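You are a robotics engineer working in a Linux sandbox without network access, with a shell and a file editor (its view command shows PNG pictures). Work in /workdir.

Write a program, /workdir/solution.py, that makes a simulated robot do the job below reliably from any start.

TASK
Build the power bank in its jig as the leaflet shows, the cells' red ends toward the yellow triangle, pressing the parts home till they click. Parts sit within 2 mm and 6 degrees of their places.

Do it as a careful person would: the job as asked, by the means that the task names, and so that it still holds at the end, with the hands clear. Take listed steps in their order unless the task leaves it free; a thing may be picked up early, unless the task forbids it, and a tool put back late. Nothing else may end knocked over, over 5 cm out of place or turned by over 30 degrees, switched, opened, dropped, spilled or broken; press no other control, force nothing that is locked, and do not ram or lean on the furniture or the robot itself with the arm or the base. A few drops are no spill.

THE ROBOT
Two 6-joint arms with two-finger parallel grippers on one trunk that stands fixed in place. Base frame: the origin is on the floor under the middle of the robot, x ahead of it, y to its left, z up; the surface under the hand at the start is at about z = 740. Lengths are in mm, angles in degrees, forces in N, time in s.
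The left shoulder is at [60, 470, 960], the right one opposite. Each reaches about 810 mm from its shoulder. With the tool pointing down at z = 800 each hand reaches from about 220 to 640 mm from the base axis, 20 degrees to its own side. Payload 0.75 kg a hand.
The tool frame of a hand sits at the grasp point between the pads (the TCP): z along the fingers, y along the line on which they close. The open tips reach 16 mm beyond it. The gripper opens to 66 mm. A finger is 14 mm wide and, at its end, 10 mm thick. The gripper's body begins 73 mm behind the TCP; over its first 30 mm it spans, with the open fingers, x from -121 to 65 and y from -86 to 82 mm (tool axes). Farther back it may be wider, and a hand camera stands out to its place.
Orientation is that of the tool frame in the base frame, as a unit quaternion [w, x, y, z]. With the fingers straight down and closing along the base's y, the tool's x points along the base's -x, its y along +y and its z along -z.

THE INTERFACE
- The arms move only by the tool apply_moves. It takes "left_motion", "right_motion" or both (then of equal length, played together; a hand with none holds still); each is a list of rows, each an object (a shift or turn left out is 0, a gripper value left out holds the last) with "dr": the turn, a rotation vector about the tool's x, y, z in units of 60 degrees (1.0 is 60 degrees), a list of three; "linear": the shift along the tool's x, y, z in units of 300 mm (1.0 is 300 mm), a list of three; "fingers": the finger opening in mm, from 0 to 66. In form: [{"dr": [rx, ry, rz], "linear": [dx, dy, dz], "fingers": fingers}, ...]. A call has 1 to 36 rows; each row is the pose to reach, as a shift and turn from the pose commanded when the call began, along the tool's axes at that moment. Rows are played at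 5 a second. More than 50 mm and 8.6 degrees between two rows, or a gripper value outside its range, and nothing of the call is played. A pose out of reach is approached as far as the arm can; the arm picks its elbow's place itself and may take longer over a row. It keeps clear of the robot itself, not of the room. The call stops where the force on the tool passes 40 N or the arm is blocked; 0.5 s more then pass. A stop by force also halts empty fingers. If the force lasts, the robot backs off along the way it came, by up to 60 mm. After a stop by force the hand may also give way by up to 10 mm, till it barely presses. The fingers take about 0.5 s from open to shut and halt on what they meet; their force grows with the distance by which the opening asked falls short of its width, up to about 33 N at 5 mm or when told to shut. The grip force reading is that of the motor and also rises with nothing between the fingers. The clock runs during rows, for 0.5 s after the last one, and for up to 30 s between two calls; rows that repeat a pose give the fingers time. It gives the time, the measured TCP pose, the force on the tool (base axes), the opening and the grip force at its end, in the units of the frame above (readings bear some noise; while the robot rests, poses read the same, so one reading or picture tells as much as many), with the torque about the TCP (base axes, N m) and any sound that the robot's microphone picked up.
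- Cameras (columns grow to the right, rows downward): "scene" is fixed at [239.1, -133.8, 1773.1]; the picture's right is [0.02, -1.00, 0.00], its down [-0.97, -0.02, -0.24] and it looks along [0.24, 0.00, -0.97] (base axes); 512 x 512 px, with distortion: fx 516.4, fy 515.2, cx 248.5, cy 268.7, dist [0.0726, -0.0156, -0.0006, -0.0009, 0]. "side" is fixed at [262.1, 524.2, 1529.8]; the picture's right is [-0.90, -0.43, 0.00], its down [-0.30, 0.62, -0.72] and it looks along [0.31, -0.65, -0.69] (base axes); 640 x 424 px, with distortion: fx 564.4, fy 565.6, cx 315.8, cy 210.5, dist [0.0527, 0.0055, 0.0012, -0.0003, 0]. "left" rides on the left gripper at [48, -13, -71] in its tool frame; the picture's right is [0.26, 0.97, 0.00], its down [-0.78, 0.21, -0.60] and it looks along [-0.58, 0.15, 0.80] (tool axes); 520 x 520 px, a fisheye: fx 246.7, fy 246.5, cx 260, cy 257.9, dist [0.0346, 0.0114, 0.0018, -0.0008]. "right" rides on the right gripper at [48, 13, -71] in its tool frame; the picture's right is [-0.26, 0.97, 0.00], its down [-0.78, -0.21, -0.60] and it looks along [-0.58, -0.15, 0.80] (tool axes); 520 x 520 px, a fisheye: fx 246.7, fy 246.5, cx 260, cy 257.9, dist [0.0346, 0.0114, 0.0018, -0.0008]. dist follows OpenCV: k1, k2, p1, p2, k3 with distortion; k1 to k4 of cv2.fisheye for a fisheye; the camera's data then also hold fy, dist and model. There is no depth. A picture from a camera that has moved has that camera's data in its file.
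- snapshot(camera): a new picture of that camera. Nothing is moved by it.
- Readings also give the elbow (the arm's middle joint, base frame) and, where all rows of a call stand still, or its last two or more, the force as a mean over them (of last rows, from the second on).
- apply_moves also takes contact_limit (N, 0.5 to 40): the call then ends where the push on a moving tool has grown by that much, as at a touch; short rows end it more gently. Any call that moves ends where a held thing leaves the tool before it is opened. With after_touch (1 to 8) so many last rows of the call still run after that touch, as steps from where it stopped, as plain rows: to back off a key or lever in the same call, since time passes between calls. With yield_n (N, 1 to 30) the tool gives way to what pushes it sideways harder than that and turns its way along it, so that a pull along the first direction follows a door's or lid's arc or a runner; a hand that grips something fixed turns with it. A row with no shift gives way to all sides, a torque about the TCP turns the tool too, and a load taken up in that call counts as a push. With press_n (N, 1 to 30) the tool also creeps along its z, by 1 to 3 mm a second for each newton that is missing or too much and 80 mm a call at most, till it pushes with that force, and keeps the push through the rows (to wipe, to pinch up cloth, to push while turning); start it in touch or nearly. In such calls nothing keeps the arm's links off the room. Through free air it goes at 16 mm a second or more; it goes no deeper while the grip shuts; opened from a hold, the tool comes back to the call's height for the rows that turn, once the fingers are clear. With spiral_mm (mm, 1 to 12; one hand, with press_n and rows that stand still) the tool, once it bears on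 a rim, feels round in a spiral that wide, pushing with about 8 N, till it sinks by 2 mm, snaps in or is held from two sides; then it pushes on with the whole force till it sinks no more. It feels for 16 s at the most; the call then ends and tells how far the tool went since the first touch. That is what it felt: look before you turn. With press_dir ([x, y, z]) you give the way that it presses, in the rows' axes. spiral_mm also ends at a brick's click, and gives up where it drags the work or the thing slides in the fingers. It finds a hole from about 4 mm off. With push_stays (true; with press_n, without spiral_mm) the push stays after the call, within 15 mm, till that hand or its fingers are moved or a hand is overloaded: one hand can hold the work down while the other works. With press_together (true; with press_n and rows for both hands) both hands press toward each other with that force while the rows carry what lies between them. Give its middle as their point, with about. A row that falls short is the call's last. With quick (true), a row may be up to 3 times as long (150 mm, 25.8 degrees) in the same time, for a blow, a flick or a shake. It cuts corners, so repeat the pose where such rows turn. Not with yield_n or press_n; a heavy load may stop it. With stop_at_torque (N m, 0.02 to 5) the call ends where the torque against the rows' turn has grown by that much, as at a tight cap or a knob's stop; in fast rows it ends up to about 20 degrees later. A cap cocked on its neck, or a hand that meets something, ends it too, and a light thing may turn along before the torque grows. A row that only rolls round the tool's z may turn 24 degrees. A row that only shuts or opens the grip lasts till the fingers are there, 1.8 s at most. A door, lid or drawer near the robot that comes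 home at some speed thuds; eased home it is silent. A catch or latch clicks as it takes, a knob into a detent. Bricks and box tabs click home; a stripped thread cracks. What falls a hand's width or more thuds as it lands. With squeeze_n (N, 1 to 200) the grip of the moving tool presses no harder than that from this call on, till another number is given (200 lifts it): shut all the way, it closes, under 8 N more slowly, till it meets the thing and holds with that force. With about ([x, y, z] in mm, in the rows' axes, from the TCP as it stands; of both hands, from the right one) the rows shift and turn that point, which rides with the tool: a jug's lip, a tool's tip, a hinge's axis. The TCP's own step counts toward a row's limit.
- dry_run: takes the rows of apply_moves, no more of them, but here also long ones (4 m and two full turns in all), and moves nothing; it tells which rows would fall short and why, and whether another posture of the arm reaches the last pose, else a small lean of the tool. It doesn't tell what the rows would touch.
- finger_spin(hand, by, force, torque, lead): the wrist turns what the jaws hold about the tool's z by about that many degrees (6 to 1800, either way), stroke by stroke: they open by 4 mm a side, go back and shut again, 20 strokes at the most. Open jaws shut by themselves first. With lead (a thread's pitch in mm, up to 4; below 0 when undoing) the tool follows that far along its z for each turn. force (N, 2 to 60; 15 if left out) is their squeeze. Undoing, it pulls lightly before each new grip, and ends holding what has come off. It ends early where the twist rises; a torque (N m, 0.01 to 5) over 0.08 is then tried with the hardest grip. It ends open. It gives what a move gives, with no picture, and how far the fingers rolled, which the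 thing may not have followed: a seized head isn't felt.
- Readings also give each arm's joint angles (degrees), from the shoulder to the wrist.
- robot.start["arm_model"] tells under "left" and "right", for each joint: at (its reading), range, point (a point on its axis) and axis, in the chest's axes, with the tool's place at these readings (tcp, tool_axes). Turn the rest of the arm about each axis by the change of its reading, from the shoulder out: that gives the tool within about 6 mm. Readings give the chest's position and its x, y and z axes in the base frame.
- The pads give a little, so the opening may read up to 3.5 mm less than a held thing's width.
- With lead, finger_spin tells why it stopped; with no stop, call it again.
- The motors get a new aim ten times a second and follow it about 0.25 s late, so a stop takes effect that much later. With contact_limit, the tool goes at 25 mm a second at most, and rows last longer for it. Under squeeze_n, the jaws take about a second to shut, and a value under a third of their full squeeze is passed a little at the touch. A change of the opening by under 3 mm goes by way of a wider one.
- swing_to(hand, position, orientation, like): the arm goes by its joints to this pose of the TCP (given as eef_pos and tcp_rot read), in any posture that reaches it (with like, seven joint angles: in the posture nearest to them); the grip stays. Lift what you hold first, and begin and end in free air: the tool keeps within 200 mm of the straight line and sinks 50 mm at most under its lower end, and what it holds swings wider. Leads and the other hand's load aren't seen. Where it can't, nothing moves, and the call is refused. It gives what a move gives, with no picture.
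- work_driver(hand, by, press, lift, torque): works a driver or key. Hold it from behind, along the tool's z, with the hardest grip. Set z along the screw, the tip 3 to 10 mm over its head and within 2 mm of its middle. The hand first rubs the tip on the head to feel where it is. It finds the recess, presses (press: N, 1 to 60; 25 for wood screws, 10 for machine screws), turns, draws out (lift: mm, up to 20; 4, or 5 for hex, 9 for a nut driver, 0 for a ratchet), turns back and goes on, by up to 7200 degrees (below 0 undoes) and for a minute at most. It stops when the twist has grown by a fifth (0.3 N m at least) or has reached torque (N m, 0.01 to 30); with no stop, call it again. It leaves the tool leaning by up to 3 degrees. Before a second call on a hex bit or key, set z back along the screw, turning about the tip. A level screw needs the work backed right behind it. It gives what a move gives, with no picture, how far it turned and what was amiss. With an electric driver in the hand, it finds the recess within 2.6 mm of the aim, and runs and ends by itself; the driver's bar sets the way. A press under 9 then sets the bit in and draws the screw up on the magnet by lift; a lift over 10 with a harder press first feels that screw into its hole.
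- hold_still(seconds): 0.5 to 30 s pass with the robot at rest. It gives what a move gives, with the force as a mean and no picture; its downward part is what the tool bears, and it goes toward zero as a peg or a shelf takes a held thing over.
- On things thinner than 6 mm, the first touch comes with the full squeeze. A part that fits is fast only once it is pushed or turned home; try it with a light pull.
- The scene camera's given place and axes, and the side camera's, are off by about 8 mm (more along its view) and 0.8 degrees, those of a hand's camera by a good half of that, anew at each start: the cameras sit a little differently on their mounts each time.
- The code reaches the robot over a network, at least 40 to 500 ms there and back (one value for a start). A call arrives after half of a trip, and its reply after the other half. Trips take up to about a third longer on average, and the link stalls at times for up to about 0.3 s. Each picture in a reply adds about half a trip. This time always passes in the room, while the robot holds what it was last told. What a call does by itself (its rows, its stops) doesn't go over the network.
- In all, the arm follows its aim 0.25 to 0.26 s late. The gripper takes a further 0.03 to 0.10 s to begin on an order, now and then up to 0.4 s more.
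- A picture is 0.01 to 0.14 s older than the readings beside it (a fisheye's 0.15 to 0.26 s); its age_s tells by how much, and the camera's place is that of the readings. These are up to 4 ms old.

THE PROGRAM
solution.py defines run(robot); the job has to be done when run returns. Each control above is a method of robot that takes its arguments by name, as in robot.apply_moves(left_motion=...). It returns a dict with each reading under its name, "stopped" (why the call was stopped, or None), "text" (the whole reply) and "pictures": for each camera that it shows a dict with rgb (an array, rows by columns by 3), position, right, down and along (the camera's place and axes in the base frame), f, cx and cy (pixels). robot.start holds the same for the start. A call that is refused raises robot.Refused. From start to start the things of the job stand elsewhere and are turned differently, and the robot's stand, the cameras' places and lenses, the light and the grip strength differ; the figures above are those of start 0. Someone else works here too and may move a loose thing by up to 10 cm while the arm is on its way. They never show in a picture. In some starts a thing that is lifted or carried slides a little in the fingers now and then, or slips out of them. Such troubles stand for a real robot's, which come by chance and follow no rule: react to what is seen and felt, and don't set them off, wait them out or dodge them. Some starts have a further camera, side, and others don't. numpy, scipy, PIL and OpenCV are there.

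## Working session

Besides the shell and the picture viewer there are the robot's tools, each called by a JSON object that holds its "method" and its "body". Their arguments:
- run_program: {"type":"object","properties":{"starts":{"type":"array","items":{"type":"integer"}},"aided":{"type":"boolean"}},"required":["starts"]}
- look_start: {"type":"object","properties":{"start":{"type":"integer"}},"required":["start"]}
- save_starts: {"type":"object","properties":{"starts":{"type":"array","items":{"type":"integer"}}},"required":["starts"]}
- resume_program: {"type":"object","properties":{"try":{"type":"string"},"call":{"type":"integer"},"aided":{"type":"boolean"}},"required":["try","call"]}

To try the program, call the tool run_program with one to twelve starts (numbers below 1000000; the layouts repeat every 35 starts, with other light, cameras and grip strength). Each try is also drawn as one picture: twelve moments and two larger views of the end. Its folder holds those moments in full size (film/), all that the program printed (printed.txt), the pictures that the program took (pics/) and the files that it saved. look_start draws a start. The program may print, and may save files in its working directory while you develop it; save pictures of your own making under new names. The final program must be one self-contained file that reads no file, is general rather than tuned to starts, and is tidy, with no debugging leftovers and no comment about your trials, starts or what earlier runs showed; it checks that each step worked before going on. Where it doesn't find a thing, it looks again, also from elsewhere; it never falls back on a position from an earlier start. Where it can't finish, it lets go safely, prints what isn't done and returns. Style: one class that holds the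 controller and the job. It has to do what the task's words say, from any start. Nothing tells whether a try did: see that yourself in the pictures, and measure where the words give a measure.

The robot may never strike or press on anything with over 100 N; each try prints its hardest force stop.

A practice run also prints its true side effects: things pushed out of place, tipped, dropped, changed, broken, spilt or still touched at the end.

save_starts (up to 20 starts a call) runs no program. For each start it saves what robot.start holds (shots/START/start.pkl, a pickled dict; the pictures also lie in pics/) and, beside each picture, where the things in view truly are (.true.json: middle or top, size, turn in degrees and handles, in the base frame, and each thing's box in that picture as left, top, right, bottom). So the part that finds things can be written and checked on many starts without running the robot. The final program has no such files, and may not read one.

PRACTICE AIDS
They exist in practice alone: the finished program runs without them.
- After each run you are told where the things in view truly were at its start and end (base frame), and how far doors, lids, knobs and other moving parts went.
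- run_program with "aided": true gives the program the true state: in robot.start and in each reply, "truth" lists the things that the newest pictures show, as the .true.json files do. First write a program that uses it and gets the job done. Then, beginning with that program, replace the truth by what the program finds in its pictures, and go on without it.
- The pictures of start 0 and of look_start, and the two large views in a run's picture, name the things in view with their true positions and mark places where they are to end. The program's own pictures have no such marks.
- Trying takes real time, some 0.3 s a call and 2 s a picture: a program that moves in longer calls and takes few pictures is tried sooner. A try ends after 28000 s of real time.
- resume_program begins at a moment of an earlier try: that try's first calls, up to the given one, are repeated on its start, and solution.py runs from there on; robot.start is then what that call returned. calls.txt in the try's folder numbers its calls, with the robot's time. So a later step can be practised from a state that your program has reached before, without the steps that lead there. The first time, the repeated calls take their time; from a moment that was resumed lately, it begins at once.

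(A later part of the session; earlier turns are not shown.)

```bash
cd /workdir && cat src/a_head.py src/b_solids.py src/c_models.py
```

```text
"""Builds the power bank in its jig.

Every part is described by a few convex solids. Their edges are fitted to the
pictures of the hand cameras, which gives the place of a part, its seat in the
fingers and the place of the jig. The same fits calibrate the arms. The joints'
friction is compensated in joint space.

Lengths are in mm; poses are 4 x 4 matrices; angles are in radians unless a
function says otherwise.
"""
from itertools import product
from types import SimpleNamespace as Record

import cv2
import numpy as np
from scipy.spatial import ConvexHull

cv2.setNumThreads(1)

DEG = np.pi / 180
UP = np.array([0.0, 0.0, 1.0])
TABLE = 740.0


# ---------------------------------------------------------------- rigid poses

def shift(x=0.0, y=0.0, z=0.0):
    pose = np.eye(4)
    pose[:3, 3] = x, y, z
    return pose


def twist(step):
    """The pose that turns by the rotation vector step[3:] and shifts by step[:3]."""
    pose = shift(*step[:3])
    pose[:3, :3] = cv2.Rodrigues(np.array(step[3:], float))[0]
    return pose


def turn(x=0.0, y=0.0, z=0.0):
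    """The pose that turns by a rotation vector given in degrees."""
    return twist([0, 0, 0, x * DEG, y * DEG, z * DEG])


def untwist(pose):
    rot = pose[:3, :3]
    axis = np.array([rot[2, 1] - rot[1, 2], rot[0, 2] - rot[2, 0], rot[1, 0] - rot[0, 1]]) / 2
    sine, cosine = np.linalg.norm(axis), (np.trace(rot) - 1) / 2
    if cosine < -0.99:
        return np.r_[pose[:3, 3], cv2.Rodrigues(rot)[0].ravel()]
    return np.r_[pose[:3, 3], axis * np.arctan2(sine, cosine) / max(sine, 1e-12)]


def inverse(pose):
    result = np.eye(4)
    result[:3, :3] = pose[:3, :3].T
    result[:3, 3] = -pose[:3, :3].T @ pose[:3, 3]
    return result


def apply(pose, points):
    return np.asarray(points, float) @ pose[:3, :3].T + pose[:3, 3]


def unit(vectors):
    return vectors / np.maximum(np.linalg.norm(vectors, axis=-1, keepdims=True), 1e-12)


def heading(pose):
    """The direction of a pose's x axis on the table, in degrees."""
    return np.arctan2(pose[1, 0], pose[0, 0]) / DEG


def spread(*sigmas):
    """Standard deviations of three shifts in mm and three turns in degrees."""
    return np.array(sigmas, float) * [1, 1, 1, DEG, DEG, DEG]


# --------------------------------------------------------------------- solids

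def box(x0, x1, y0, y1, z0, z1):
    return np.array(list(product((x0, x1), (y0, y1), (z0, z1))), float)


def slab(length, width, z0, z1, radius=0.0):
    """A centred block whose upright edges may be rounded."""
    if not radius:
        return box(-length / 2, length / 2, -width / 2, width / 2, z0, z1)
    return np.array([(sx * (length / 2 - radius + radius * np.cos(a)),
                      sy * (width / 2 - radius + radius * np.sin(a)), z)
                     for sx, sy, z in product((1, -1), (1, -1), (z0, z1))
                     for a in np.linspace(0, np.pi / 2, 5)])


def rod(*rings, axis=2, at=(0, 0, 0)):
    """A solid of revolution from rings, each a radius and a place along the axis."""
    angles = np.arange(20) * np.pi / 10
    points = np.array([(1.008 * r * np.cos(a), 1.008 * r * np.sin(a), z)
                       for r, z in rings for a in angles])
    return np.roll(points, axis + 1, axis=1) + at


def mirrored(points, *axes):
    copies = [np.array(points, float)]
    for axis in axes:
        copies += [copy * np.where(np.arange(3) == axis, -1, 1) for copy in copies]
    return copies


def shape(*groups):
    """Faces and edges of convex solids; a group is a colour followed by corner lists."""
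    planes, colours, starts, edges, solids = [], [], [], [], []
    for colour, *members in groups:
        for corners in members:
            hull = ConvexHull(corners)
            faces = []
            for plane in hull.equations:
                if not any(np.abs(plane - face).max() < 1e-5 for face in faces):
                    faces.append(plane)
            faces = np.array(faces)
            lies_on = np.abs(corners @ faces[:, :3].T + faces[:, 3]) < 1e-5
            shared = lies_on.T.astype(int) @ lies_on
            for i, j in zip(*np.nonzero(np.triu(shared >= 2, 1))):
                ends = corners[lies_on[:, i] & lies_on[:, j]]
                edges.append([ends[0], ends[-1], faces[i, :3], faces[j, :3]])
            starts.append(len(planes))
            planes += list(faces)
            colours += [colour] * len(faces)
            solids.append(corners)
    corners = np.vstack(solids)
    return Record(planes=np.array(planes, np.float32), colours=np.array(colours, float),
                  starts=np.array(starts), edges=np.array(edges), solids=solids,
                  low=corners.min(0), high=corners.max(0))


# --------------------------------------------------------------------- models
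# A part's origin is its middle; built in, its x axis points to the jig's triangle.

WOOD, BLUE, ORANGE, RUST = (205, 165, 115), (85, 125, 155), (190, 100, 55), (150, 75, 45)
SLATE, GREY, WHITE, BLACK = (72, 78, 88), (92, 93, 95), (215, 210, 198), (42, 41, 42)
YELLOW, GREEN, RED, NAVY = (205, 170, 35), (70, 135, 70), (200, 40, 35), (40, 65, 130)
SILVER, SKY = (175, 175, 178), (140, 170, 190)


def part_shape(height, *groups):
    """A shape whose solids are given from its underside up."""
    return shape(*[(colour, *[solid - (0, 0, height / 2) for solid in solids]) for colour, *solids in groups])


def jig_shape():
    end = np.vstack([box(88.4, 94.4, 12.4, 30.4, 12.5, 23.7), box(90.25, 94.4, 12.4, 30.4, 26.5, 26.5)[::2]])
    side = np.vstack([box(76.4, 88.4, 24.4, 30.4, 12.5, 23.7), box(76.4, 88.4, 26.25, 30.4, 26.5, 26.5)[::2]])
    triangle = np.array([(x, y, z) for x, y in ((96, 12), (96, -12), (112.9, 0)) for z in (12.5, 25.4)])
    return shape((SLATE, slab(226.6, 82.8, 0, 12.5)), (GREY, slab(167.6, 31.6, 12.5, 19.4)),
                 (WHITE, *mirrored(end, 0, 1), *mirrored(side, 0, 1)), (YELLOW, triangle))


def lower_shell_shape():
    ribs = [box(x0, x1, -20.6, 20.6, 2, 11.7)
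            for x0, x1 in ((-81.55, -80.4), (-57.95, -56.1), (9.95, 12.36), (78.5, 81.46))]
    signs = [sign + (x, 0, 0) for x in (0, 68.5)
             for mark in (box(-48, -45, 6, 16, 2, 2.05), box(-1, 2, 6, 16, 2, 2.05), box(-4.5, 5.5, 9.5, 12.5, 2, 2.05))
             for sign in mirrored(mark, 1)]
    return part_shape(
        13.4, (RUST, slab(175.8, 45.2, 0, 2), *mirrored(box(-80.4, -57.95, 13, 20.6, 2, 7.7), 1)),
        (ORANGE, *mirrored(box(-87.9, 87.9, 22.6, 23.9, 0, 11.2), 1), *mirrored(box(-80, 80, 20.6, 21.8, 2, 13.4), 1),
         *mirrored(box(86.4, 87.9, 17.5, 22.6, 2, 11.2), 0, 1), *ribs, box(-56.1, 78.5, -1.45, 1.45, 2, 11.1)),
        (BLACK, *signs))


def upper_shell_shape():
    roof = [box(*extent, 8.8, 10.8) for extent in (
        (-87.9, -75.5, -23.9, 23.9), (-62.8, 87.9, -23.9, 23.9), (-75.5, -62.8, 17.2, 23.9),
        (-75.5, -62.8, -7, -3.5), (-75.5, -62.8, -23.9, -17), (-75.5, -74.3, -17, -7), (-64.1, -62.8, -17, -7))]
    return part_shape(10.8, (ORANGE, *roof, *mirrored(box(-87.9, 87.9, 22.4, 23.9, 0, 8.8), 1),
                             *mirrored(box(86.4, 87.9, 17.4, 22.4, 0, 8.8), 0, 1)))


def panel_shape(colour, *marks):
    return part_shape(18.6, (colour, slab(6, 33.9, 0, 18.6), slab(1.6, 38.7, 0, 18.6)), *marks)


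def finger_shapes(side):
    """The wedge of a finger and the bulk behind it, with the tip on the closing plane."""
    wedge = np.vstack([box(-5, 5, 0, 1.5, 16, 16)[::2], box(-22.7, 14.85, 4.9, 23.6, -34, -34)[::2]])
    bulk = [box(-26, 17, 4.9, 27.5, -75, -34), rod((9.5, 5), (9.5, 27.5), axis=1, at=(15.5, 0, -49))]
    return shape((BLACK, wedge * (1, side, 1))), shape((BLACK, *[solid * (1, side, 1) for solid in bulk]))


FINGERS = {side: finger_shapes(side) for side in (1, -1)}
DESK = shape((WOOD, box(100, 1300, -1500, 1500, TABLE - 40, TABLE)))
BACKDROP = shape(((150, 145, 135), box(-3000, 3000, -3000, 3000, 100, 200)))
JIG = jig_shape()
TRAY = shape((BLUE, slab(299.2, 279.2, 0, 5, 8)))
LOWER_SHELL = lower_shell_shape()
UPPER_SHELL = upper_shell_shape()
CELL = shape((GREEN, rod((9, -32.3), (9, 25), axis=0)), (RED, rod((9, 25), (9, 32.3), axis=0)))
CHARGE_BOARD = part_shape(
    5, (NAVY, slab(22, 40, 0, 1.6)), (SILVER, rod((2.2, 1.6), (2.2, 5), at=(0, -12, 0))),
    (BLACK, *mirrored(box(6.1, 7.15, -4.3, 18, 1.6, 1.9), 0), box(-7.15, 7.15, -4.3, -3.2, 1.6, 1.9),
     box(-7.15, 7.15, 16.9, 18, 1.6, 1.9)))
BUTTON = part_shape(15, (BLACK, rod((4.5, 0), (4.5, 14.2), (3.8, 15))))
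INDICATOR = part_shape(9.6, (WHITE, slab(12, 20, 0, 9)), (BLACK, slab(10.2, 18.1, 9, 9.05)),
                       (SKY, *[box(-3.6, 3.6, y - 1.5, y + 1.5, 9.05, 9.1) for y in (-6.3, -2.1, 2.1, 6.3)]))
TORCH_PANEL = panel_shape(WHITE, (YELLOW, *[box(3, 3.1, y - 3, y + 3, 6.3, 12.3) for y in (-10, 0, 10)]))
PORT_PANEL = panel_shape(BLACK, (SILVER, box(-3.1, -3, 0, 14.2, 5.6, 12.6), box(-3.1, -3, -13.4, -3.6, 6.9, 11.3)),
                         (NAVY, box(-3.15, -3.1, 1.2, 13, 6.8, 11.4)), (BLACK, box(-3.15, -3.1, -12.2, -4.8, 8.1, 10.1)))
WINDOW = part_shape(3, (BLACK, slab(17, 25, 1.8, 3, 2), slab(12, 20, 0, 1.8)))
```

```bash
cd /workdir && cat src/d_vision.py src/e_arms.py
```

```text
# --------------------------------------------------------------------- vision

OPPONENT = np.array([[0.3, 0.3, 0.3], [0.9, -0.9, 0.0], [0.5, 0.5, -1.0]], np.float32)


def camera_pose(picture):
    left, _, right = np.linalg.svd(np.array([picture[k] for k in ("right", "down", "along")], float).T)
    pose = shift(*picture["position"])
    pose[:3, :3] = left @ right
    return pose


def view_of(picture):
    """A picture with its lens and the pose of its camera."""
    rgb = np.ascontiguousarray(picture["rgb"][..., :3])
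    return Record(rgb=rgb, tones=rgb.astype(np.float32) @ OPPONENT.T, pose=camera_pose(picture),
                  fisheye=picture.get("model") == "fisheye",
                  dist=np.r_[picture.get("dist", []), np.zeros(5)][:5],
                  focal=np.array([picture["f"], picture.get("fy", picture["f"])], float),
                  centre=np.array([picture["cx"], picture["cy"]], float),
                  usable=np.ones(rgb.shape[:2], np.uint8), fingers=[])


def project(view, points):
    """The pixels of points in the base frame."""
    local = (points - view.pose[:3, 3]) @ view.pose[:3, :3]
    k = view.dist
    if view.fisheye:
        radius = np.hypot(local[..., 0], local[..., 1]) + 1e-9
        angle = np.arctan2(radius, local[..., 2])
        square = np.minimum(angle * angle, 2.5)
        bent = angle * (1 + square * (k[0] + square * (k[1] + square * (k[2] + square * k[3]))))
        flat = local[..., :2] * (bent / radius)[..., None]
    else:
        depth = np.maximum(local[..., 2], 1.0)
        x, y = local[..., 0] / depth, local[..., 1] / depth
        square = np.minimum(x * x + y * y, 1.5)
        scale = 1 + square * (k[0] + square * (k[1] + square * k[4]))
        flat = np.stack([x * scale + 2 * k[2] * x * y + k[3] * (square + 2 * x * x),
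                         y * scale + k[2] * (square + 2 * y * y) + 2 * k[3] * x * y], -1)
    return flat * view.focal + view.centre


def sample(image, pixels, mode=cv2.INTER_LINEAR):
    """An image's values at a two-dimensional array of pixels."""
    return cv2.remap(image, pixels.astype(np.float32), None, mode)


def in_sight(view, pixels):
    return sample(view.usable, pixels[None], cv2.INTER_NEAREST)[0] > 0


def body(model, pose):
    return Record(model=model, pose=pose)


def cast(bodies, origin, rays):
    """The depth, shaded colour and index of the body that each ray meets first."""
    depth = np.full(len(rays), np.inf)
    colour = np.zeros((len(rays), 3))
    owner = np.full(len(rays), -1)
    for index, thing in enumerate(bodies):
        model, rot = thing.model, thing.pose[:3, :3]
        start, along = (origin - thing.pose[:3, 3]) @ rot, rays @ rot + 1e-9
        first, second = (model.low - start) / along, (model.high - start) / along
        enter, leave = np.minimum(first, second).max(1), np.maximum(first, second).min(1)
        near = np.flatnonzero((enter <= leave + 1e-3) & (leave > 0) & (enter < depth))
        height = (model.planes[:, :3] @ start + model.planes[:, 3]).astype(np.float32)[:, None]
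        for begin in range(0, len(near), 2000):
            chosen = near[begin:begin + 2000]
            slope = model.planes[:, :3] @ along[chosen].T.astype(np.float32)
            slope[slope == 0] = 1e-9
            reach = -height / slope
            entries = np.where(slope < 0, reach, np.float32(-1))
            enter = np.maximum.reduceat(entries, model.starts)
            leave = np.minimum.reduceat(np.where(slope > 0, reach, np.float32(1e9)), model.starts)
            enter = np.where((enter < leave) & (enter > 0), enter, np.inf).min(0)
            hit = enter < depth[chosen]
            face = np.abs(entries[:, hit] - enter[hit]).argmin(0)
            light = 0.62 + 0.38 * np.clip(model.planes[face, :3] @ rot[2], -0.3, 1)
            chosen = chosen[hit]
            depth[chosen], owner[chosen] = enter[hit], index
            colour[chosen] = model.colours[face] * light[:, None]
    return depth, colour, owner


def outline(view, group, others, spacing=3.0):
    """Points on the visible edges of a group of bodies, with the contrast expected there."""
    origin = view.pose[:3, 3]
    points, tangents = [], []
    for thing in group:
        edges = thing.model.edges @ thing.pose[:3, :3].T
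        first, last = edges[:, 0] + thing.pose[:3, 3], edges[:, 1] + thing.pose[:3, 3]
        facing = np.einsum("ijk,ik->ij", edges[:, 2:], origin - first) > 0
        crease = np.einsum("ij,ij->i", edges[:, 2], edges[:, 3]) < 0.85
        drawn = (facing[:, 0] != facing[:, 1]) | (crease & facing[:, 0])
        first, last = first[drawn], last[drawn]
        length = np.linalg.norm(project(view, last) - project(view, first), axis=1)
        count = np.where(length > 0.8, np.clip(np.round(length / spacing), 1, 70), 0).astype(int)
        edge = np.repeat(np.arange(len(count)), count)
        part = (np.arange(len(edge)) - np.repeat(np.cumsum(count) - count, count) + 0.5) / count[edge]
        points.append(first[edge] + part[:, None] * (last - first)[edge])
        tangents.append(unit(last - first)[edge])
    points, tangents = np.vstack(points), np.vstack(tangents)
    if len(points):
        seen = in_sight(view, project(view, points))
        points, tangents = points[seen], tangents[seen]
    bodies = group + others + view.fingers
    distance = np.linalg.norm(points - origin, axis=1)
    rays = (points - origin) / distance[:, None]
    aside = unit(np.cross(rays, tangents)) / view.focal[0]
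    seen = cast(bodies, origin, rays)[0] > distance - 0.15
    points, tangents, rays, aside = points[seen], tangents[seen], rays[seen], aside[seen]
    _, colour, owner = cast(bodies, origin, np.vstack([rays + 0.8 * aside, rays - 0.8 * aside]))
    colour, owner = colour.reshape(2, -1, 3), owner.reshape(2, -1)
    contrast = (colour[0] - colour[1]) @ OPPONENT.T
    strength = np.linalg.norm(contrast, axis=1)
    keep = (strength > 7) & (owner >= 0).all(0) & (owner < len(group)).any(0)
    return Record(points=points[keep], tangents=tangents[keep], contrast=unit(contrast[keep]),
                  weight=np.minimum(strength[keep] / 45, 1.0), view=view)


def edge_normals(edges, motion):
    """The pixels of moved edge points and the directions across their edges."""
    view = edges.view
    points, tangents = apply(motion, edges.points), edges.tangents @ motion[:3, :3].T
    pixels = project(view, points)
    along = unit(project(view, points + 0.1 * tangents) - pixels)
    return pixels, along, np.stack([-along[:, 1], along[:, 0]], 1)


def edge_response(change, contrast):
    """How well changes of tone agree with the expected contrast, from 0 to 1."""
    agreed = np.maximum((change * contrast).sum(-1), 0)
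    return agreed * agreed / ((np.linalg.norm(change, axis=-1) + 1e-3) * (agreed + 14))


def probe(edges, motion, reach):
    """For each edge point, the three best edges in the picture within reach pixels."""
    pixels, along, across = edge_normals(edges, motion)
    steps = np.arange(-2 * reach - 3, 2 * reach + 4) / 2
    line = pixels[:, None] + steps[:, None] * across[:, None]
    profile = sum(sample(edges.view.tones, line + side * along[:, None]) for side in (-1, 0, 1)) / 3
    change = (profile[:, 4:] + profile[:, 3:-1] - profile[:, 1:-3] - profile[:, :-4]) / 1.5
    slope = (change * edges.contrast[:, None]).sum(-1)
    before, middle, after = slope[:, :-2], slope[:, 1:-1], slope[:, 2:]
    quality = edge_response(change, edges.contrast[:, None])[:, 1:-1]
    quality = quality * ((middle >= before) & (middle > after) & (middle > 3))
    place = steps[3:-3] + 0.25 * (after - before) / np.maximum(2 * middle - before - after, 1e-6)
    best = np.argsort(-quality, axis=1)[:, :3]
    return Record(pixels=pixels, across=across, place=np.take_along_axis(place, best, 1),
                  quality=np.take_along_axis(quality, best, 1))


def best_slide(edges, reach):
    """The shift in the base frame, across the line of sight, that best lays edges on the picture."""
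    view = edges.view
    pick = np.unique(np.linspace(0, len(edges.points) - 1, 220).astype(int))
    points, weight = edges.points[pick], edges.weight[pick]
    pixels, _, across = (values[pick] for values in edge_normals(edges, np.eye(4)))
    middle = np.average(points, 0, np.linalg.norm(points - view.pose[:3, 3], axis=1) ** -2)
    sight = middle - view.pose[:3, 3]
    size = np.linalg.norm(sight) / view.focal[0]
    first = unit(np.cross(sight, view.pose[:3, 1]))
    axes = np.array([first, unit(np.cross(sight, first))]) * size
    flow = np.stack([project(view, points + axis) - pixels for axis in axes], 1)
    stride = max(1.0, reach / size / 18)
    steps = np.arange(-reach / size, reach / size + 1e-6, stride)
    grid = np.array([step for step in product(steps, steps) if np.hypot(*step) <= reach / size] or [(0, 0)])
    moved = pixels[:, None] + grid @ flow
    aside = (0.7 + 0.6 * stride) * across[:, None]
    change = sample(view.tones, moved + aside) - sample(view.tones, moved - aside)
    score = weight @ edge_response(change, edges.contrast[pick, None])
    score *= 1 - 0.1 * (grid ** 2).sum(1) * (size / reach) ** 2
    return grid[score.argmax()] @ axes


def edge_slopes(edges, motion, across, handle):
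    """How far each point moves across its edge for the six motions of the handle frame."""
    points = apply(motion, edges.points)
    pixels = project(edges.view, points)
    gradient = np.stack([((project(edges.view, points + 0.05 * axis) - pixels) * across).sum(1) / 0.05
                         for axis in handle[:3, :3].T], 1)
    return np.hstack([gradient, np.cross(apply(inverse(handle), points), gradient)])


def matches(found, offset, width):
    """The distance to the likeliest edge of each point, and the trust it deserves."""
    errors = found.place - offset[:, None]
    trust = found.quality / (1 + (errors / width) ** 2) ** 2
    best = trust.argmax(1)[:, None]
    return np.take_along_axis(errors, best, 1)[:, 0], np.take_along_axis(trust, best, 1)[:, 0]


def fit(views, group, others, handle, sigma, search=0.0, reaches=(6, 3, 2), start=None):
    """Moves a group of bodies onto its edges in the views.

    The motion is sought in the frame handle, where sigma tells how far it may be expected
    to go. search is how far to look for the group first. The result holds the motion, the
    share of the edges that was found, and what the pictures alone tell about the motion.
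    """
    def motion_of(values):
        return handle @ twist(values) @ inverse(handle)

    def traced(values):
        moved = [body(thing.model, motion_of(values) @ thing.pose) for thing in group]
        sets = [outline(view, moved, others) for view in views]
        return [edges for edges in sets if len(edges.points) >= 8], inverse(motion_of(values))

    step = np.zeros(6) if start is None else np.array(start, float)
    result = Record(motion=np.eye(4), step=step, score=0.0, count=0, handle=handle,
                    information=np.zeros((6, 6)), pull=np.zeros(6))
    sets, back = traced(step)
    if sets and search:
        step[:3] += best_slide(sets[-1], search) @ handle[:3, :3]
        sets, back = traced(step)
    for stage, reach in enumerate(reaches):
        if stage == len(reaches) - 1 and stage:
            sets, back = traced(step)
        if not sets:
            return result
        found = [probe(edges, motion_of(step) @ back, reach) for edges in sets]
        for width in (0.7 * reach, 0.5 * reach, 0.4 * reach, 0.35 * reach):
            information, pull, agreed, total = np.zeros((6, 6)), np.zeros(6), 0.0, 0.0
            motion = motion_of(step) @ back
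            for edges, hits in zip(sets, found):
                offset = ((project(edges.view, apply(motion, edges.points)) - hits.pixels) * hits.across).sum(1)
                errors, trust = matches(hits, offset, width)
                slopes = edge_slopes(edges, motion, hits.across, shift(*(handle[:3, :3] @ step[:3])) @ handle)
                weight = trust * edges.weight / (0.3 + 0.5 * width ** 2)
                information += slopes.T @ (slopes * weight[:, None])
                pull += slopes.T @ (weight * errors)
                agreed += edges.weight @ np.minimum(matches(hits, offset, 1.5)[1] / 0.6, 1)
                total += edges.weight.sum()
            step = step + np.linalg.solve(information + np.diag(sigma ** -2.0), pull - step / sigma ** 2)
    result.motion, result.step, result.score, result.count = motion_of(step), step, agreed / total, total
    result.information, result.pull = information, step / sigma ** 2
    return result


# ----------------------------------------------------------------------- arms
# Joint angles are in degrees: waist, shoulder, elbow, swivel, pitch and roll.

LINK, CRANK, HAND, TIP = 300.0, 60.0, 200.0, 16.0
REACH = 591.0
JOINT_LOW = np.array([-120, -95, 10, -150, 12, -168])
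JOINT_HIGH = np.array([120, 66, 165, 150, 121, 168])
STIFFNESS = np.array([100, 265, 227, 37, 37, 20]) * 1000 * DEG
FRICTION = np.array([0.15, 1.05, 0.48, 0.15, 0.28, 0.17])
DROOP = np.array([0.0, -0.5, 0.15, 0.0, -0.87, 0.0])
DOWN = np.diag([-1.0, 1.0, -1.0, 1.0])


def tool_pose(shoulder, joints):
    waist, lift, elbow, swivel, pitch, roll = joints
    return (shift(*shoulder) @ turn(z=waist) @ turn(y=lift) @ shift(CRANK, 0, LINK) @ turn(y=elbow)
            @ shift(z=LINK) @ turn(z=swivel) @ turn(y=pitch) @ turn(z=roll) @ shift(z=HAND))


def joint_angles(shoulder, pose):
    wrist = pose[:3, 3] - HAND * pose[:3, 2] - shoulder
    upper, crank = np.hypot(LINK, CRANK), np.arctan2(CRANK, LINK)
    bend = np.arccos(np.clip((wrist @ wrist - upper ** 2 - LINK ** 2) / (2 * upper * LINK), -1, 1))
    lift = (np.arctan2(np.hypot(*wrist[:2]), wrist[2])
            - np.arctan2(LINK * np.sin(bend), upper + LINK * np.cos(bend)))
    waist = np.arctan2(wrist[1], wrist[0])
    rest = (turn(z=waist / DEG) @ turn(y=(lift + bend) / DEG))[:3, :3].T @ pose[:3, :3]
    return np.array([waist, lift - crank, bend + crank, np.arctan2(rest[1, 2], rest[0, 2]),
                     np.arccos(np.clip(rest[2, 2], -1, 1)), np.arctan2(rest[2, 1], -rest[2, 0])]) / DEG


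def within_reach(joints):
    least_elbow = 2 * np.arccos(REACH / (np.hypot(LINK, CRANK) + LINK)) + np.arctan2(CRANK, LINK)
    return bool(joints[2] * DEG > least_elbow and (joints > JOINT_LOW).all() and (joints < JOINT_HIGH).all())


def joint_errors(calibration, joints):
    """How far the links stand off their motors: a constant, and a sag under their own weight."""
    levers = np.sin(np.cumsum(joints[[1, 2, 4]]) * DEG)
    errors = calibration[:6].copy()
    errors[[1, 2, 4]] += calibration[6:9] * [(levers[0] + levers[1]) / 2 - 0.7, levers[1] - 0.8, levers[2]]
    return errors


def camera_mount(side, calibration):
    """The pose of a hand's camera in the tool frame; side is 1 on the left and -1 on the right."""
    axes = np.array([[0.2558 * side, 0.9667, 0], [-0.776, 0.2049 * side, -0.5965], [-0.5765, 0.1532 * side, 0.8026]])
    place = np.array([48, -13 * side, -71]) + calibration[9:12]
    return camera_pose(dict(right=axes[0], down=axes[1], along=axes[2], position=place)) @ turn(*calibration[12:15])


def read_pose(reply, name):
    w, *axis = unit(np.array(reply[name + "_tcp_rot"], float))
    return twist([*reply[name + "_eef_pos"], *(unit(np.array(axis)) * 2 * np.arctan2(np.linalg.norm(axis), w))])


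def quaternion(pose):
    rotation = untwist(pose)[3:]
    angle = np.linalg.norm(rotation)
    return [float(value) for value in (np.cos(angle / 2), *(unit(rotation) * np.sin(angle / 2)))]


def finger_bodies(tool, gap):
    """The two wedges, followed by the two bulks."""
    return [body(FINGERS[side][piece], tool @ shift(y=side * gap / 2)) for piece in (0, 1) for side in (1, -1)]
```

```bash
cd /workdir && cat src/h_control.py src/i_sight.py lib/dev.py; cat solution.py
```

```text
# ------------------------------------------------------------ controller and job

CALIBRATION_SPREAD = np.r_[1.5, 2, 2, 2.5, 2.5, 2.5, 1, 1, 1, 4, 4, 4, 0.6, 0.6, 0.6]
CRUISE = 850.0


class PowerBankBuilder:
    """Drives the two arms and does the job."""

    def __init__(self, robot):
        self.robot = robot
        self.left, self.right = self.arms = [self.new_arm("left", 1, 0), self.new_arm("right", -1, 15)]
        self.jig = Record(name="jig", model=JIG, pose=None, slots=slice(30, 33))
        self.tray = Record(name="parts board", model=TRAY, pose=None, slots=slice(33, 36))
        self.state = np.zeros(36)
        self.covariance = np.diag(np.r_[CALIBRATION_SPREAD, CALIBRATION_SPREAD, 20, 20, 3, 20, 20, 3] ** 2)
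        self.parts, self.leaflets = [], []
        self.note(robot.start)

    def new_arm(self, name, side, first_slot):
        start = self.robot.start
        shoulder = np.round(np.add(start["arm_model"][name]["point"][1], start["chest position"]))
        return Record(name=name, side=side, shoulder=shoulder, slots=slice(first_slot, first_slot + 15),
                      command=read_pose(start, name), joints=None, gap=66.0, force=None, held=None,
                      friction=FRICTION.copy(), droop=DROOP.copy())

    # ------------------------------------------------------------------ motion

    def note(self, reply):
        """Takes over the readings of a reply."""
        for arm in self.arms:
            if arm.name + "_eef_pos" in reply:
                arm.joints = joint_angles(arm.shoulder, read_pose(reply, arm.name))
                arm.gap, arm.force = reply[arm.name + "_finger_gap"], np.array(reply[arm.name + "_force"])
        return reply

    def hand(self, arm, joints=None, state=None):
        """Where the tool truly is."""
        joints = arm.joints if joints is None else joints
        calibration = (self.state if state is None else state)[arm.slots]
        return tool_pose(arm.shoulder, joints + joint_errors(calibration, joints))

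    def solve(self, arm, pose):
        """The motor angles that truly bring the tool to a pose."""
        links = joint_angles(arm.shoulder, pose)
        calibration = self.state[arm.slots]
        return links - joint_errors(calibration, links - joint_errors(calibration, links))

    def reaches(self, arm, pose):
        return within_reach(self.solve(arm, pose))

    def synchronise(self, arm):
        """Gives the arm an absolute command, from which the relative ones are reckoned."""
        arm.command = tool_pose(arm.shoulder, arm.joints + arm.droop)
        self.note(self.robot.swing_to(hand=arm.name, position=arm.command[:3, 3].tolist(),
                                      orientation=quaternion(arm.command)))

    def play(self, arm, aims, gap=None):
        """Commands the motors through a list of joint angles; tells whether all were played."""
        for begin in range(0, len(aims), 18):
            poses = [tool_pose(arm.shoulder, aim) for aim in aims[begin:begin + 18]]
            steps = [untwist(inverse(arm.command) @ pose) for pose in poses]
            rows = [dict(linear=(step[:3] / 300).tolist(), dr=(step[3:] / DEG / 60).tolist()) for step in steps]
            if gap is not None:
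                rows = [dict(row, fingers=float(gap)) for row in rows]
            reply = self.note(self.robot.apply_moves(**{arm.name + "_motion": rows}))
            arm.command = poses[-1]
            if reply["stopped"]:
                arm.command = read_pose(reply, arm.name)
                return False
        return True

    def glide(self, arm, path, gap=None, free=True):
        """Follows joint angles, leading each motor by its friction, and leaves the motors slack."""
        aims, lead, last = [], np.zeros(6), arm.joints
        for joints in path:
            lead = np.clip(lead + (joints - last) / 0.04, -1, 1)
            aims.append(joints + arm.droop + arm.friction * lead)
            last = joints
        travelled = np.abs(last - (path[-2] if len(path) > 1 else arm.joints)) * len(path)
        done = self.play(arm, aims + [aims[-1]] * 2 + [last + arm.droop], gap)
        if done and free:
            error = np.clip(last - arm.joints, -0.3, 0.3) * (travelled > 0.15) * (np.abs(lead) == 1)
            arm.droop += 0.25 * error
            arm.friction = np.clip(arm.friction + 0.25 * error * lead, 0.5 * FRICTION, 1.6 * FRICTION)
        return done

    def line(self, arm, start, goal, stride):
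        """Joint angles along which the tool goes straight, while its roll joint turns evenly."""
        first, last = self.hand(arm, start), self.hand(arm, goal)
        lean = np.arccos(np.clip(first[:3, 2] @ last[:3, 2], -1, 1)) / DEG
        swing = np.abs(goal - start)[[0, 3, 5]].sum() + lean
        count = int(np.ceil(max(np.linalg.norm((last - first)[:3, 3]) / stride, swing / 6.5, 1)))
        path = []
        for share in np.arange(1, count + 1) / count:
            pose = self.hand(arm, start + share * (goal - start))
            pose[:3, 3] = (first + share * (last - first))[:3, 3]
            joints = self.solve(arm, pose)
            path.append(joints if joints[2] > min(start[2], goal[2]) - 3 else start + share * (goal - start))
        return path

    def move(self, arm, *poses, stride=35.0, gap=None, free=True):
        path, start = [], arm.joints
        for pose in poses:
            path += self.line(arm, start, self.solve(arm, pose), stride)
            start = path[-1]
        return self.glide(arm, path, gap, free)

    def miss(self, arm, pose):
        """How far the fingertips are from where a tool pose has them."""
        return np.linalg.norm(apply(self.hand(arm), (0, 0, TIP)) - apply(pose, (0, 0, TIP)))

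    def settle(self, arm, pose, tolerance=0.35):
        for _ in range(4):
            if self.miss(arm, pose) < tolerance:
                break
            self.move(arm, pose)

    def travel(self, arm, pose, gap=None):
        """Goes up, across and down to a pose."""
        here = self.hand(arm)
        if np.linalg.norm((pose - here)[:3, 3]) < 12 and np.linalg.norm(untwist(inverse(here) @ pose)[3:]) < 8 * DEG:
            return self.move(arm, pose, gap=gap)
        over = [shift(z=max(CRUISE - end[2, 3], 0)) @ end for end in (here, pose)]
        return self.move(arm, *over, pose, gap=gap)

    def park(self, arm):
        self.travel(arm, shift(300, arm.side * 530, 900) @ DOWN)

    def set_gap(self, arm, gap):
        self.play(arm, [joint_angles(arm.shoulder, arm.command)] * 3, gap)

    def push(self, arm, force, rows=4):
        """Presses with the fingertips by a force given in the base frame, and lets up again."""
        tip = apply(self.hand(arm), (0, 0, TIP))
        levers = np.array([apply(self.hand(arm, arm.joints + step), (0, 0, TIP)) - tip for step in np.eye(6) * 0.01])
        wind = levers @ force / (0.01 * DEG) / STIFFNESS
        wind += 0.7 * arm.friction * np.clip(wind / 0.1, -1, 1)
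        rest = arm.joints + arm.droop
        return self.play(arm, [rest + wind * share for share in (0.4, 0.7, *[1.0] * rows)])

    def relax(self, arm):
        self.play(arm, [arm.joints + arm.droop])

    # ------------------------------------------------------------------- sight

    def scenery(self, *without):
        """The bodies of all things whose place is known."""
        things = [thing for thing in [self.jig, self.tray] + self.parts
                  if thing.pose is not None and not any(thing is other for other in without)]
        return [body(thing.model, thing.pose) for thing in things] + self.leaflets + [body(DESK, np.eye(4))]

    def aim_view(self, arm, view):
        """Gives a hand camera's picture the pose that the calibration has for it."""
        tool = self.hand(arm)
        view.pose = tool @ camera_mount(arm.side, self.state[arm.slots])
        view.fingers = finger_bodies(tool, arm.gap)
        if arm.held:
            arm.held.pose = tool @ inverse(arm.held.grip)

    def snapshot(self, arm):
        view = view_of(self.note(self.robot.snapshot(camera=arm.name))["pictures"][arm.name])
        rows, columns = np.indices(view.usable.shape)
        view.usable[(np.hypot(columns - view.centre[0], rows - view.centre[1]) > 285) | (rows > 450)] = 0
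        self.aim_view(arm, view)
        return view

    def landmark_pose(self, landmark, state):
        x, y, yaw = state[landmark.slots]
        return shift(x, y, TABLE) @ turn(z=yaw)

    def learn(self, view, found, predict, floor):
        """Kalman update by a fit; predict gives the fitted thing in the camera's frame for a state."""
        handle = inverse(view.pose) @ found.handle @ twist(found.step)
        seen = inverse(view.pose) @ found.motion @ view.pose @ predict(self.state)
        damping = np.linalg.inv(np.eye(6) + found.information * floor ** 2)
        information, pull = damping @ found.information, damping @ found.pull
        prior, state = np.linalg.inv(self.covariance), self.state.copy()

        def offset(values):
            return untwist(inverse(handle) @ predict(values) @ inverse(seen) @ handle)

        for _ in range(2):
            now = offset(state)
            slopes = np.array([offset(state + step) - now for step in np.eye(len(state)) * 0.01]).T / 0.01
            covariance = np.linalg.inv(prior + slopes.T @ information @ slopes)
            state = state + covariance @ (slopes.T @ (pull - information @ now) - prior @ (state - self.state))
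        self.state, self.covariance = state, (covariance + covariance.T) / 2
        for landmark in (self.jig, self.tray):
            if landmark.pose is not None:
                landmark.pose = self.landmark_pose(landmark, state)

    def calibrate_mount(self, arm, views, gap):
        """Finds where the camera sits from the fingers, which stay sharp in the mean of several pictures."""
        def mount(state):
            return camera_mount(arm.side, state[arm.slots])

        view = Record(**vars(views[0]))
        view.tones, view.pose, view.fingers = np.mean([v.tones for v in views], 0), mount(self.state), []
        fingers = finger_bodies(np.eye(4), gap)
        trials = [fit([view], fingers[:2], fingers[2:] + [body(BACKDROP, np.eye(4))], shift(z=TIP),
                      spread(5, 5, 5, 0.5, 0.5, 0.5), 12, (8, 5, 3, 2), np.r_[depth * view.pose[:3, 2], 0, 0, 0])
                  for depth in (0, -5, 5, -10, 10)]
        found = max(trials, key=lambda trial: trial.score)
        if found.score > 0.6:
            self.learn(view, found, lambda state: inverse(mount(state)), spread(0.12, 0.12, 0.2, 0.4, 0.4, 0.3))
        return found.score > 0.6

    def register(self, arm, view, landmark, doubt=1.0):
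        """Fits the jig or the parts board in a picture and refines the calibration by it."""
        group, others = [body(landmark.model, landmark.pose)], self.scenery(landmark)
        edges = outline(view, group, others)
        if edges.weight.sum() < 50:
            return False
        weights = np.linalg.norm(edges.points - view.pose[:3, 3], axis=1) ** -2
        handle = shift(*np.average(edges.points, 0, weights))
        if doubt > 1:
            trials = [fit([view], group, others, handle, spread(15, 15, 10, 3, 3, 4), 9 * doubt, (10, 6, 3, 2),
                          [0, 0, 0, 0, 0, yaw * DEG]) for yaw in (-6, -2, 2, 6)]
            found = max(trials, key=lambda trial: trial.score * trial.count)
        else:
            found = fit([view], group, others, handle, spread(2, 2, 2, 0.6, 0.6, 0.6), 0, (5, 3, 2))
        if found.score < 0.5:
            return False

        def predict(state):
            camera = self.hand(arm, state=state) @ camera_mount(arm.side, state[arm.slots])
            return inverse(camera) @ self.landmark_pose(landmark, state)

        self.learn(view, found, predict, spread(0.4, 0.4, 0.5, 0.2, 0.2, 0.15))
        self.aim_view(arm, view)
        return True

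    def look(self, arm):
        """A picture of a hand's camera, calibrated by the jig and the parts board in it."""
        view = self.snapshot(arm)
        for landmark in (self.jig, self.tray):
            self.register(arm, view, landmark)
        return view

# development harness: builds the namespace from src/, logs calls and views
import glob,pickle,time,sys,os
SRC=''.join(open(f).read() for f in sorted(glob.glob('/workdir/src/*.py')))
exec(compile(SRC,'/workdir/v/built.py','exec'));open('/workdir/v/built.py','w').write(SRC)
np.set_printoptions(precision=2,suppress=True,linewidth=200)
def six(T):return untwist(T)*[1,1,1,1/DEG,1/DEG,1/DEG]
def draw(view,bodies,others=(),c=None,span=None,n=560,gamma=.65,dots=True):
    e=outline(view,list(bodies),list(others),1.5);px=project(view,e.points)
    if c is None and len(px): x0,y0=np.maximum(px.min(0)-12,0).astype(int);s=int(np.ptp(px,axis=0).max()+24)
    elif c is None: x0=y0=0;s=520
    else: s=span;x0,y0=(project(view,np.array(c,float))-s/2).astype(int)
    k=n/s;im=cv2.warpAffine(np.ascontiguousarray(view.rgb[...,::-1]),np.array([[k,0,-x0*k],[0,k,-y0*k]],float),(n,n),flags=cv2.INTER_CUBIC)
    im=(255*(im/255.)**gamma).astype(np.uint8)
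    for p in px if dots else []:
        u,v=np.round((p-[x0,y0])*k).astype(int)
        if 0<=u<n-1 and 0<=v<n-1:im[v:v+2,u:u+2]=(0,255,0)
    return im
class Spy:
    def __init__(s,robot):s.r=robot;s.start=robot.start;s.Refused=robot.Refused;s.n=0;s.last=robot.start;s.truth=robot.start.get('truth')
    def __getattr__(s,k):
        f=getattr(s.r,k)
        def g(**kw):
            r=f(**kw);s.n+=1;s.last=r
            if r.get('truth') is not None:s.truth=r['truth']
            extra=[l for l in r.get('text','').split('\n') if l and not l.startswith(('clock','left','right','chest'))]
            if extra and k!='snapshot':print('  [%d %s]'%(s.n,k),' | '.join(extra)[:400])
            return r
        return g
def true_things(robot):
    t=robot.truth;return t['things'] if isinstance(t,dict) else t
import sys; sys.path.insert(0,'/workdir')
from lib.dev import *
def run(robot):
    robot=Spy(robot);b=PowerBankBuilder(robot);arm=b.left;b.synchronise(arm);log=[]
    def rec(tag):
        r=dict(robot.last);r.pop('truth',0);d=dict(tag=tag,t=robot.last['clock'],q=arm.joints.copy(),c=joint_angles(arm.shoulder,arm.command),r=r)
        d['pic']=robot.snapshot(camera='left')['pictures']['left'];log.append(d)
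    def hold(t,tag):b.note(robot.hold_still(seconds=t));rec(tag)
    b.travel(arm,shift(310,190,800)@DOWN);c=joint_angles(arm.shoulder,arm.command);rec('a')
    for i in range(2):hold(3,'a')
    for s in(.5,-.5,.9,-.9,0):
        b.play(arm,[c+s*FRICTION]);rec('b');hold(3,'b')
    for amp in(.03,.3,2):
        for i in range(7):
            b.play(arm,[c+amp*np.array([0,1,0,0,0,0]),c-amp*np.array([0,1,0,0,0,0]),c]);rec('c%g'%amp)
    for i in range(30):b.play(arm,[c+.05*(i+1)*np.array([1,-1,-1,1,1,1])]);rec('g')
    pickle.dump(log,open('log.pkl','wb'))
```

View /workdir/start0/pics/000_scene.png

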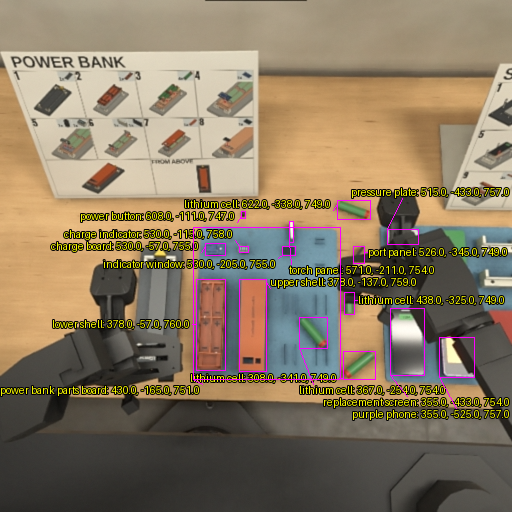

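```bash
cd /workdir && ls runs runs/010_start22 shots/0 shots/0/pics pics v | head -150; cat tab2.py; cat tools_montage.py; cat lib/plot.py; cat py
```

```text
pics:

runs:
003_start5
004_start21
005_start21
005_start8
006_start21
007_start22
008_start16
009_start17
009_start22
010_start17
010_start22
011_start22
012_start22

runs/010_start22:
calls.txt
film
film.png
log.pkl
pics
printed.txt
solution.py

shots/0:
pics
start.pkl

shots/0/pics:
000_left.json
000_left.png
000_left.true.json
000_right.json
000_right.png
000_right.true.json
000_scene.json
000_scene.png
000_scene.true.json
000_side.json
000_side.png
000_side.true.json

v:
a.png
b.png
built.py
c.png
import json,glob,numpy as np
def things(s):
    th={}
    for f in glob.glob(f'/workdir/shots/{s}/pics/*.true.json'):
        for t in json.load(open(f))['things']: th[(t['name'],tuple(t['centre']))]=t
    return list(th.values())
if __name__=='__main__':
  print(sorted({t['name'] for s in range(35) for t in things(s)}))
  for s in range(35):
    T=things(s);j=[t for t in T if 'jig' in t['name'] and 'power' in t['name'].lower()] or [t for t in T if 'jig' in t['name']]
    o=[]
    for k,n in(('c','lithium cell'),('b','power button'),('p','port panel'),('t','torch panel')):
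        for t in T:
            if t['name']==n:
                c=t['centre'];o.append('%s%d/%d%s'%(k,np.hypot(c[0]-60,c[1]-470),np.hypot(c[0]-60,c[1]+470),'*' if t['tilt']>3 else ''))
    print(s,[int(x) for x in j[0]['centre'][:2]] if j else None,' '.join(o))
import sys,cv2,numpy as np
def mont(files,out,cols,scale=1.0,crop=None,labels=None):
    ims=[]
    for i,f in enumerate(files):
        im=cv2.imread(f) if isinstance(f,str) else f.copy()
        if crop: im=im[crop[1]:crop[3],crop[0]:crop[2]]
        if scale!=1: im=cv2.resize(im,None,fx=scale,fy=scale,interpolation=cv2.INTER_CUBIC if scale>1 else cv2.INTER_AREA)
        im=np.ascontiguousarray(im)
        if labels: cv2.putText(im,str(labels[i]),(4,16),0,0.55,(0,255,255),2)
        ims.append(im)
    h=max(i.shape[0] for i in ims);w=max(i.shape[1] for i in ims)
    rows=(len(ims)+cols-1)//cols
    M=np.zeros((rows*h,cols*w,3),np.uint8)
    for k,i in enumerate(ims): M[k//cols*h:k//cols*h+i.shape[0],k%cols*w:k%cols*w+i.shape[1]]=i
    cv2.imwrite(out,M)
import numpy as np,cv2
COL=[(200,0,0),(0,0,220),(0,150,0),(160,0,160),(0,140,220),(90,90,90)]
def plot(series,title='',size=(640,300),line=True):
    W,H=size;im=np.full((H,W,3),255,np.uint8)
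    xs=np.concatenate([np.asarray(s[0],float) for s in series]);ys=np.concatenate([np.asarray(s[1],float) for s in series])
    x0,x1,y0,y1=xs.min(),xs.max()+1e-9,ys.min(),ys.max()+1e-9
    f=lambda x,y:(int(45+(x-x0)/(x1-x0)*(W-55)),int(H-20-(y-y0)/(y1-y0)*(H-40)))
    for y in np.linspace(y0,y1,5):
        cv2.line(im,f(x0,y),f(x1,y),(225,225,225));cv2.putText(im,'%.2f'%y,(0,f(x0,y)[1]),0,.38,(0,0,0))
    if y0<0<y1:cv2.line(im,f(x0,0),f(x1,0),(150,150,150))
    for x in np.linspace(x0,x1,5):cv2.putText(im,'%.1f'%x,(f(x,y0)[0]-20,H-5),0,.38,(0,0,0))
    for k,(x,y) in enumerate(series):
        P=[f(a,b) for a,b in zip(x,y)]
        for i,p in enumerate(P):
            cv2.circle(im,p,2,COL[k%6],-1)
            if line and i:cv2.line(im,P[i-1],p,COL[k%6])
    cv2.putText(im,title,(50,14),0,.5,(0,0,0));return im
#!/bin/bash
PYTHONPATH=/workdir:$PYTHONPATH exec python3 "$@"
```

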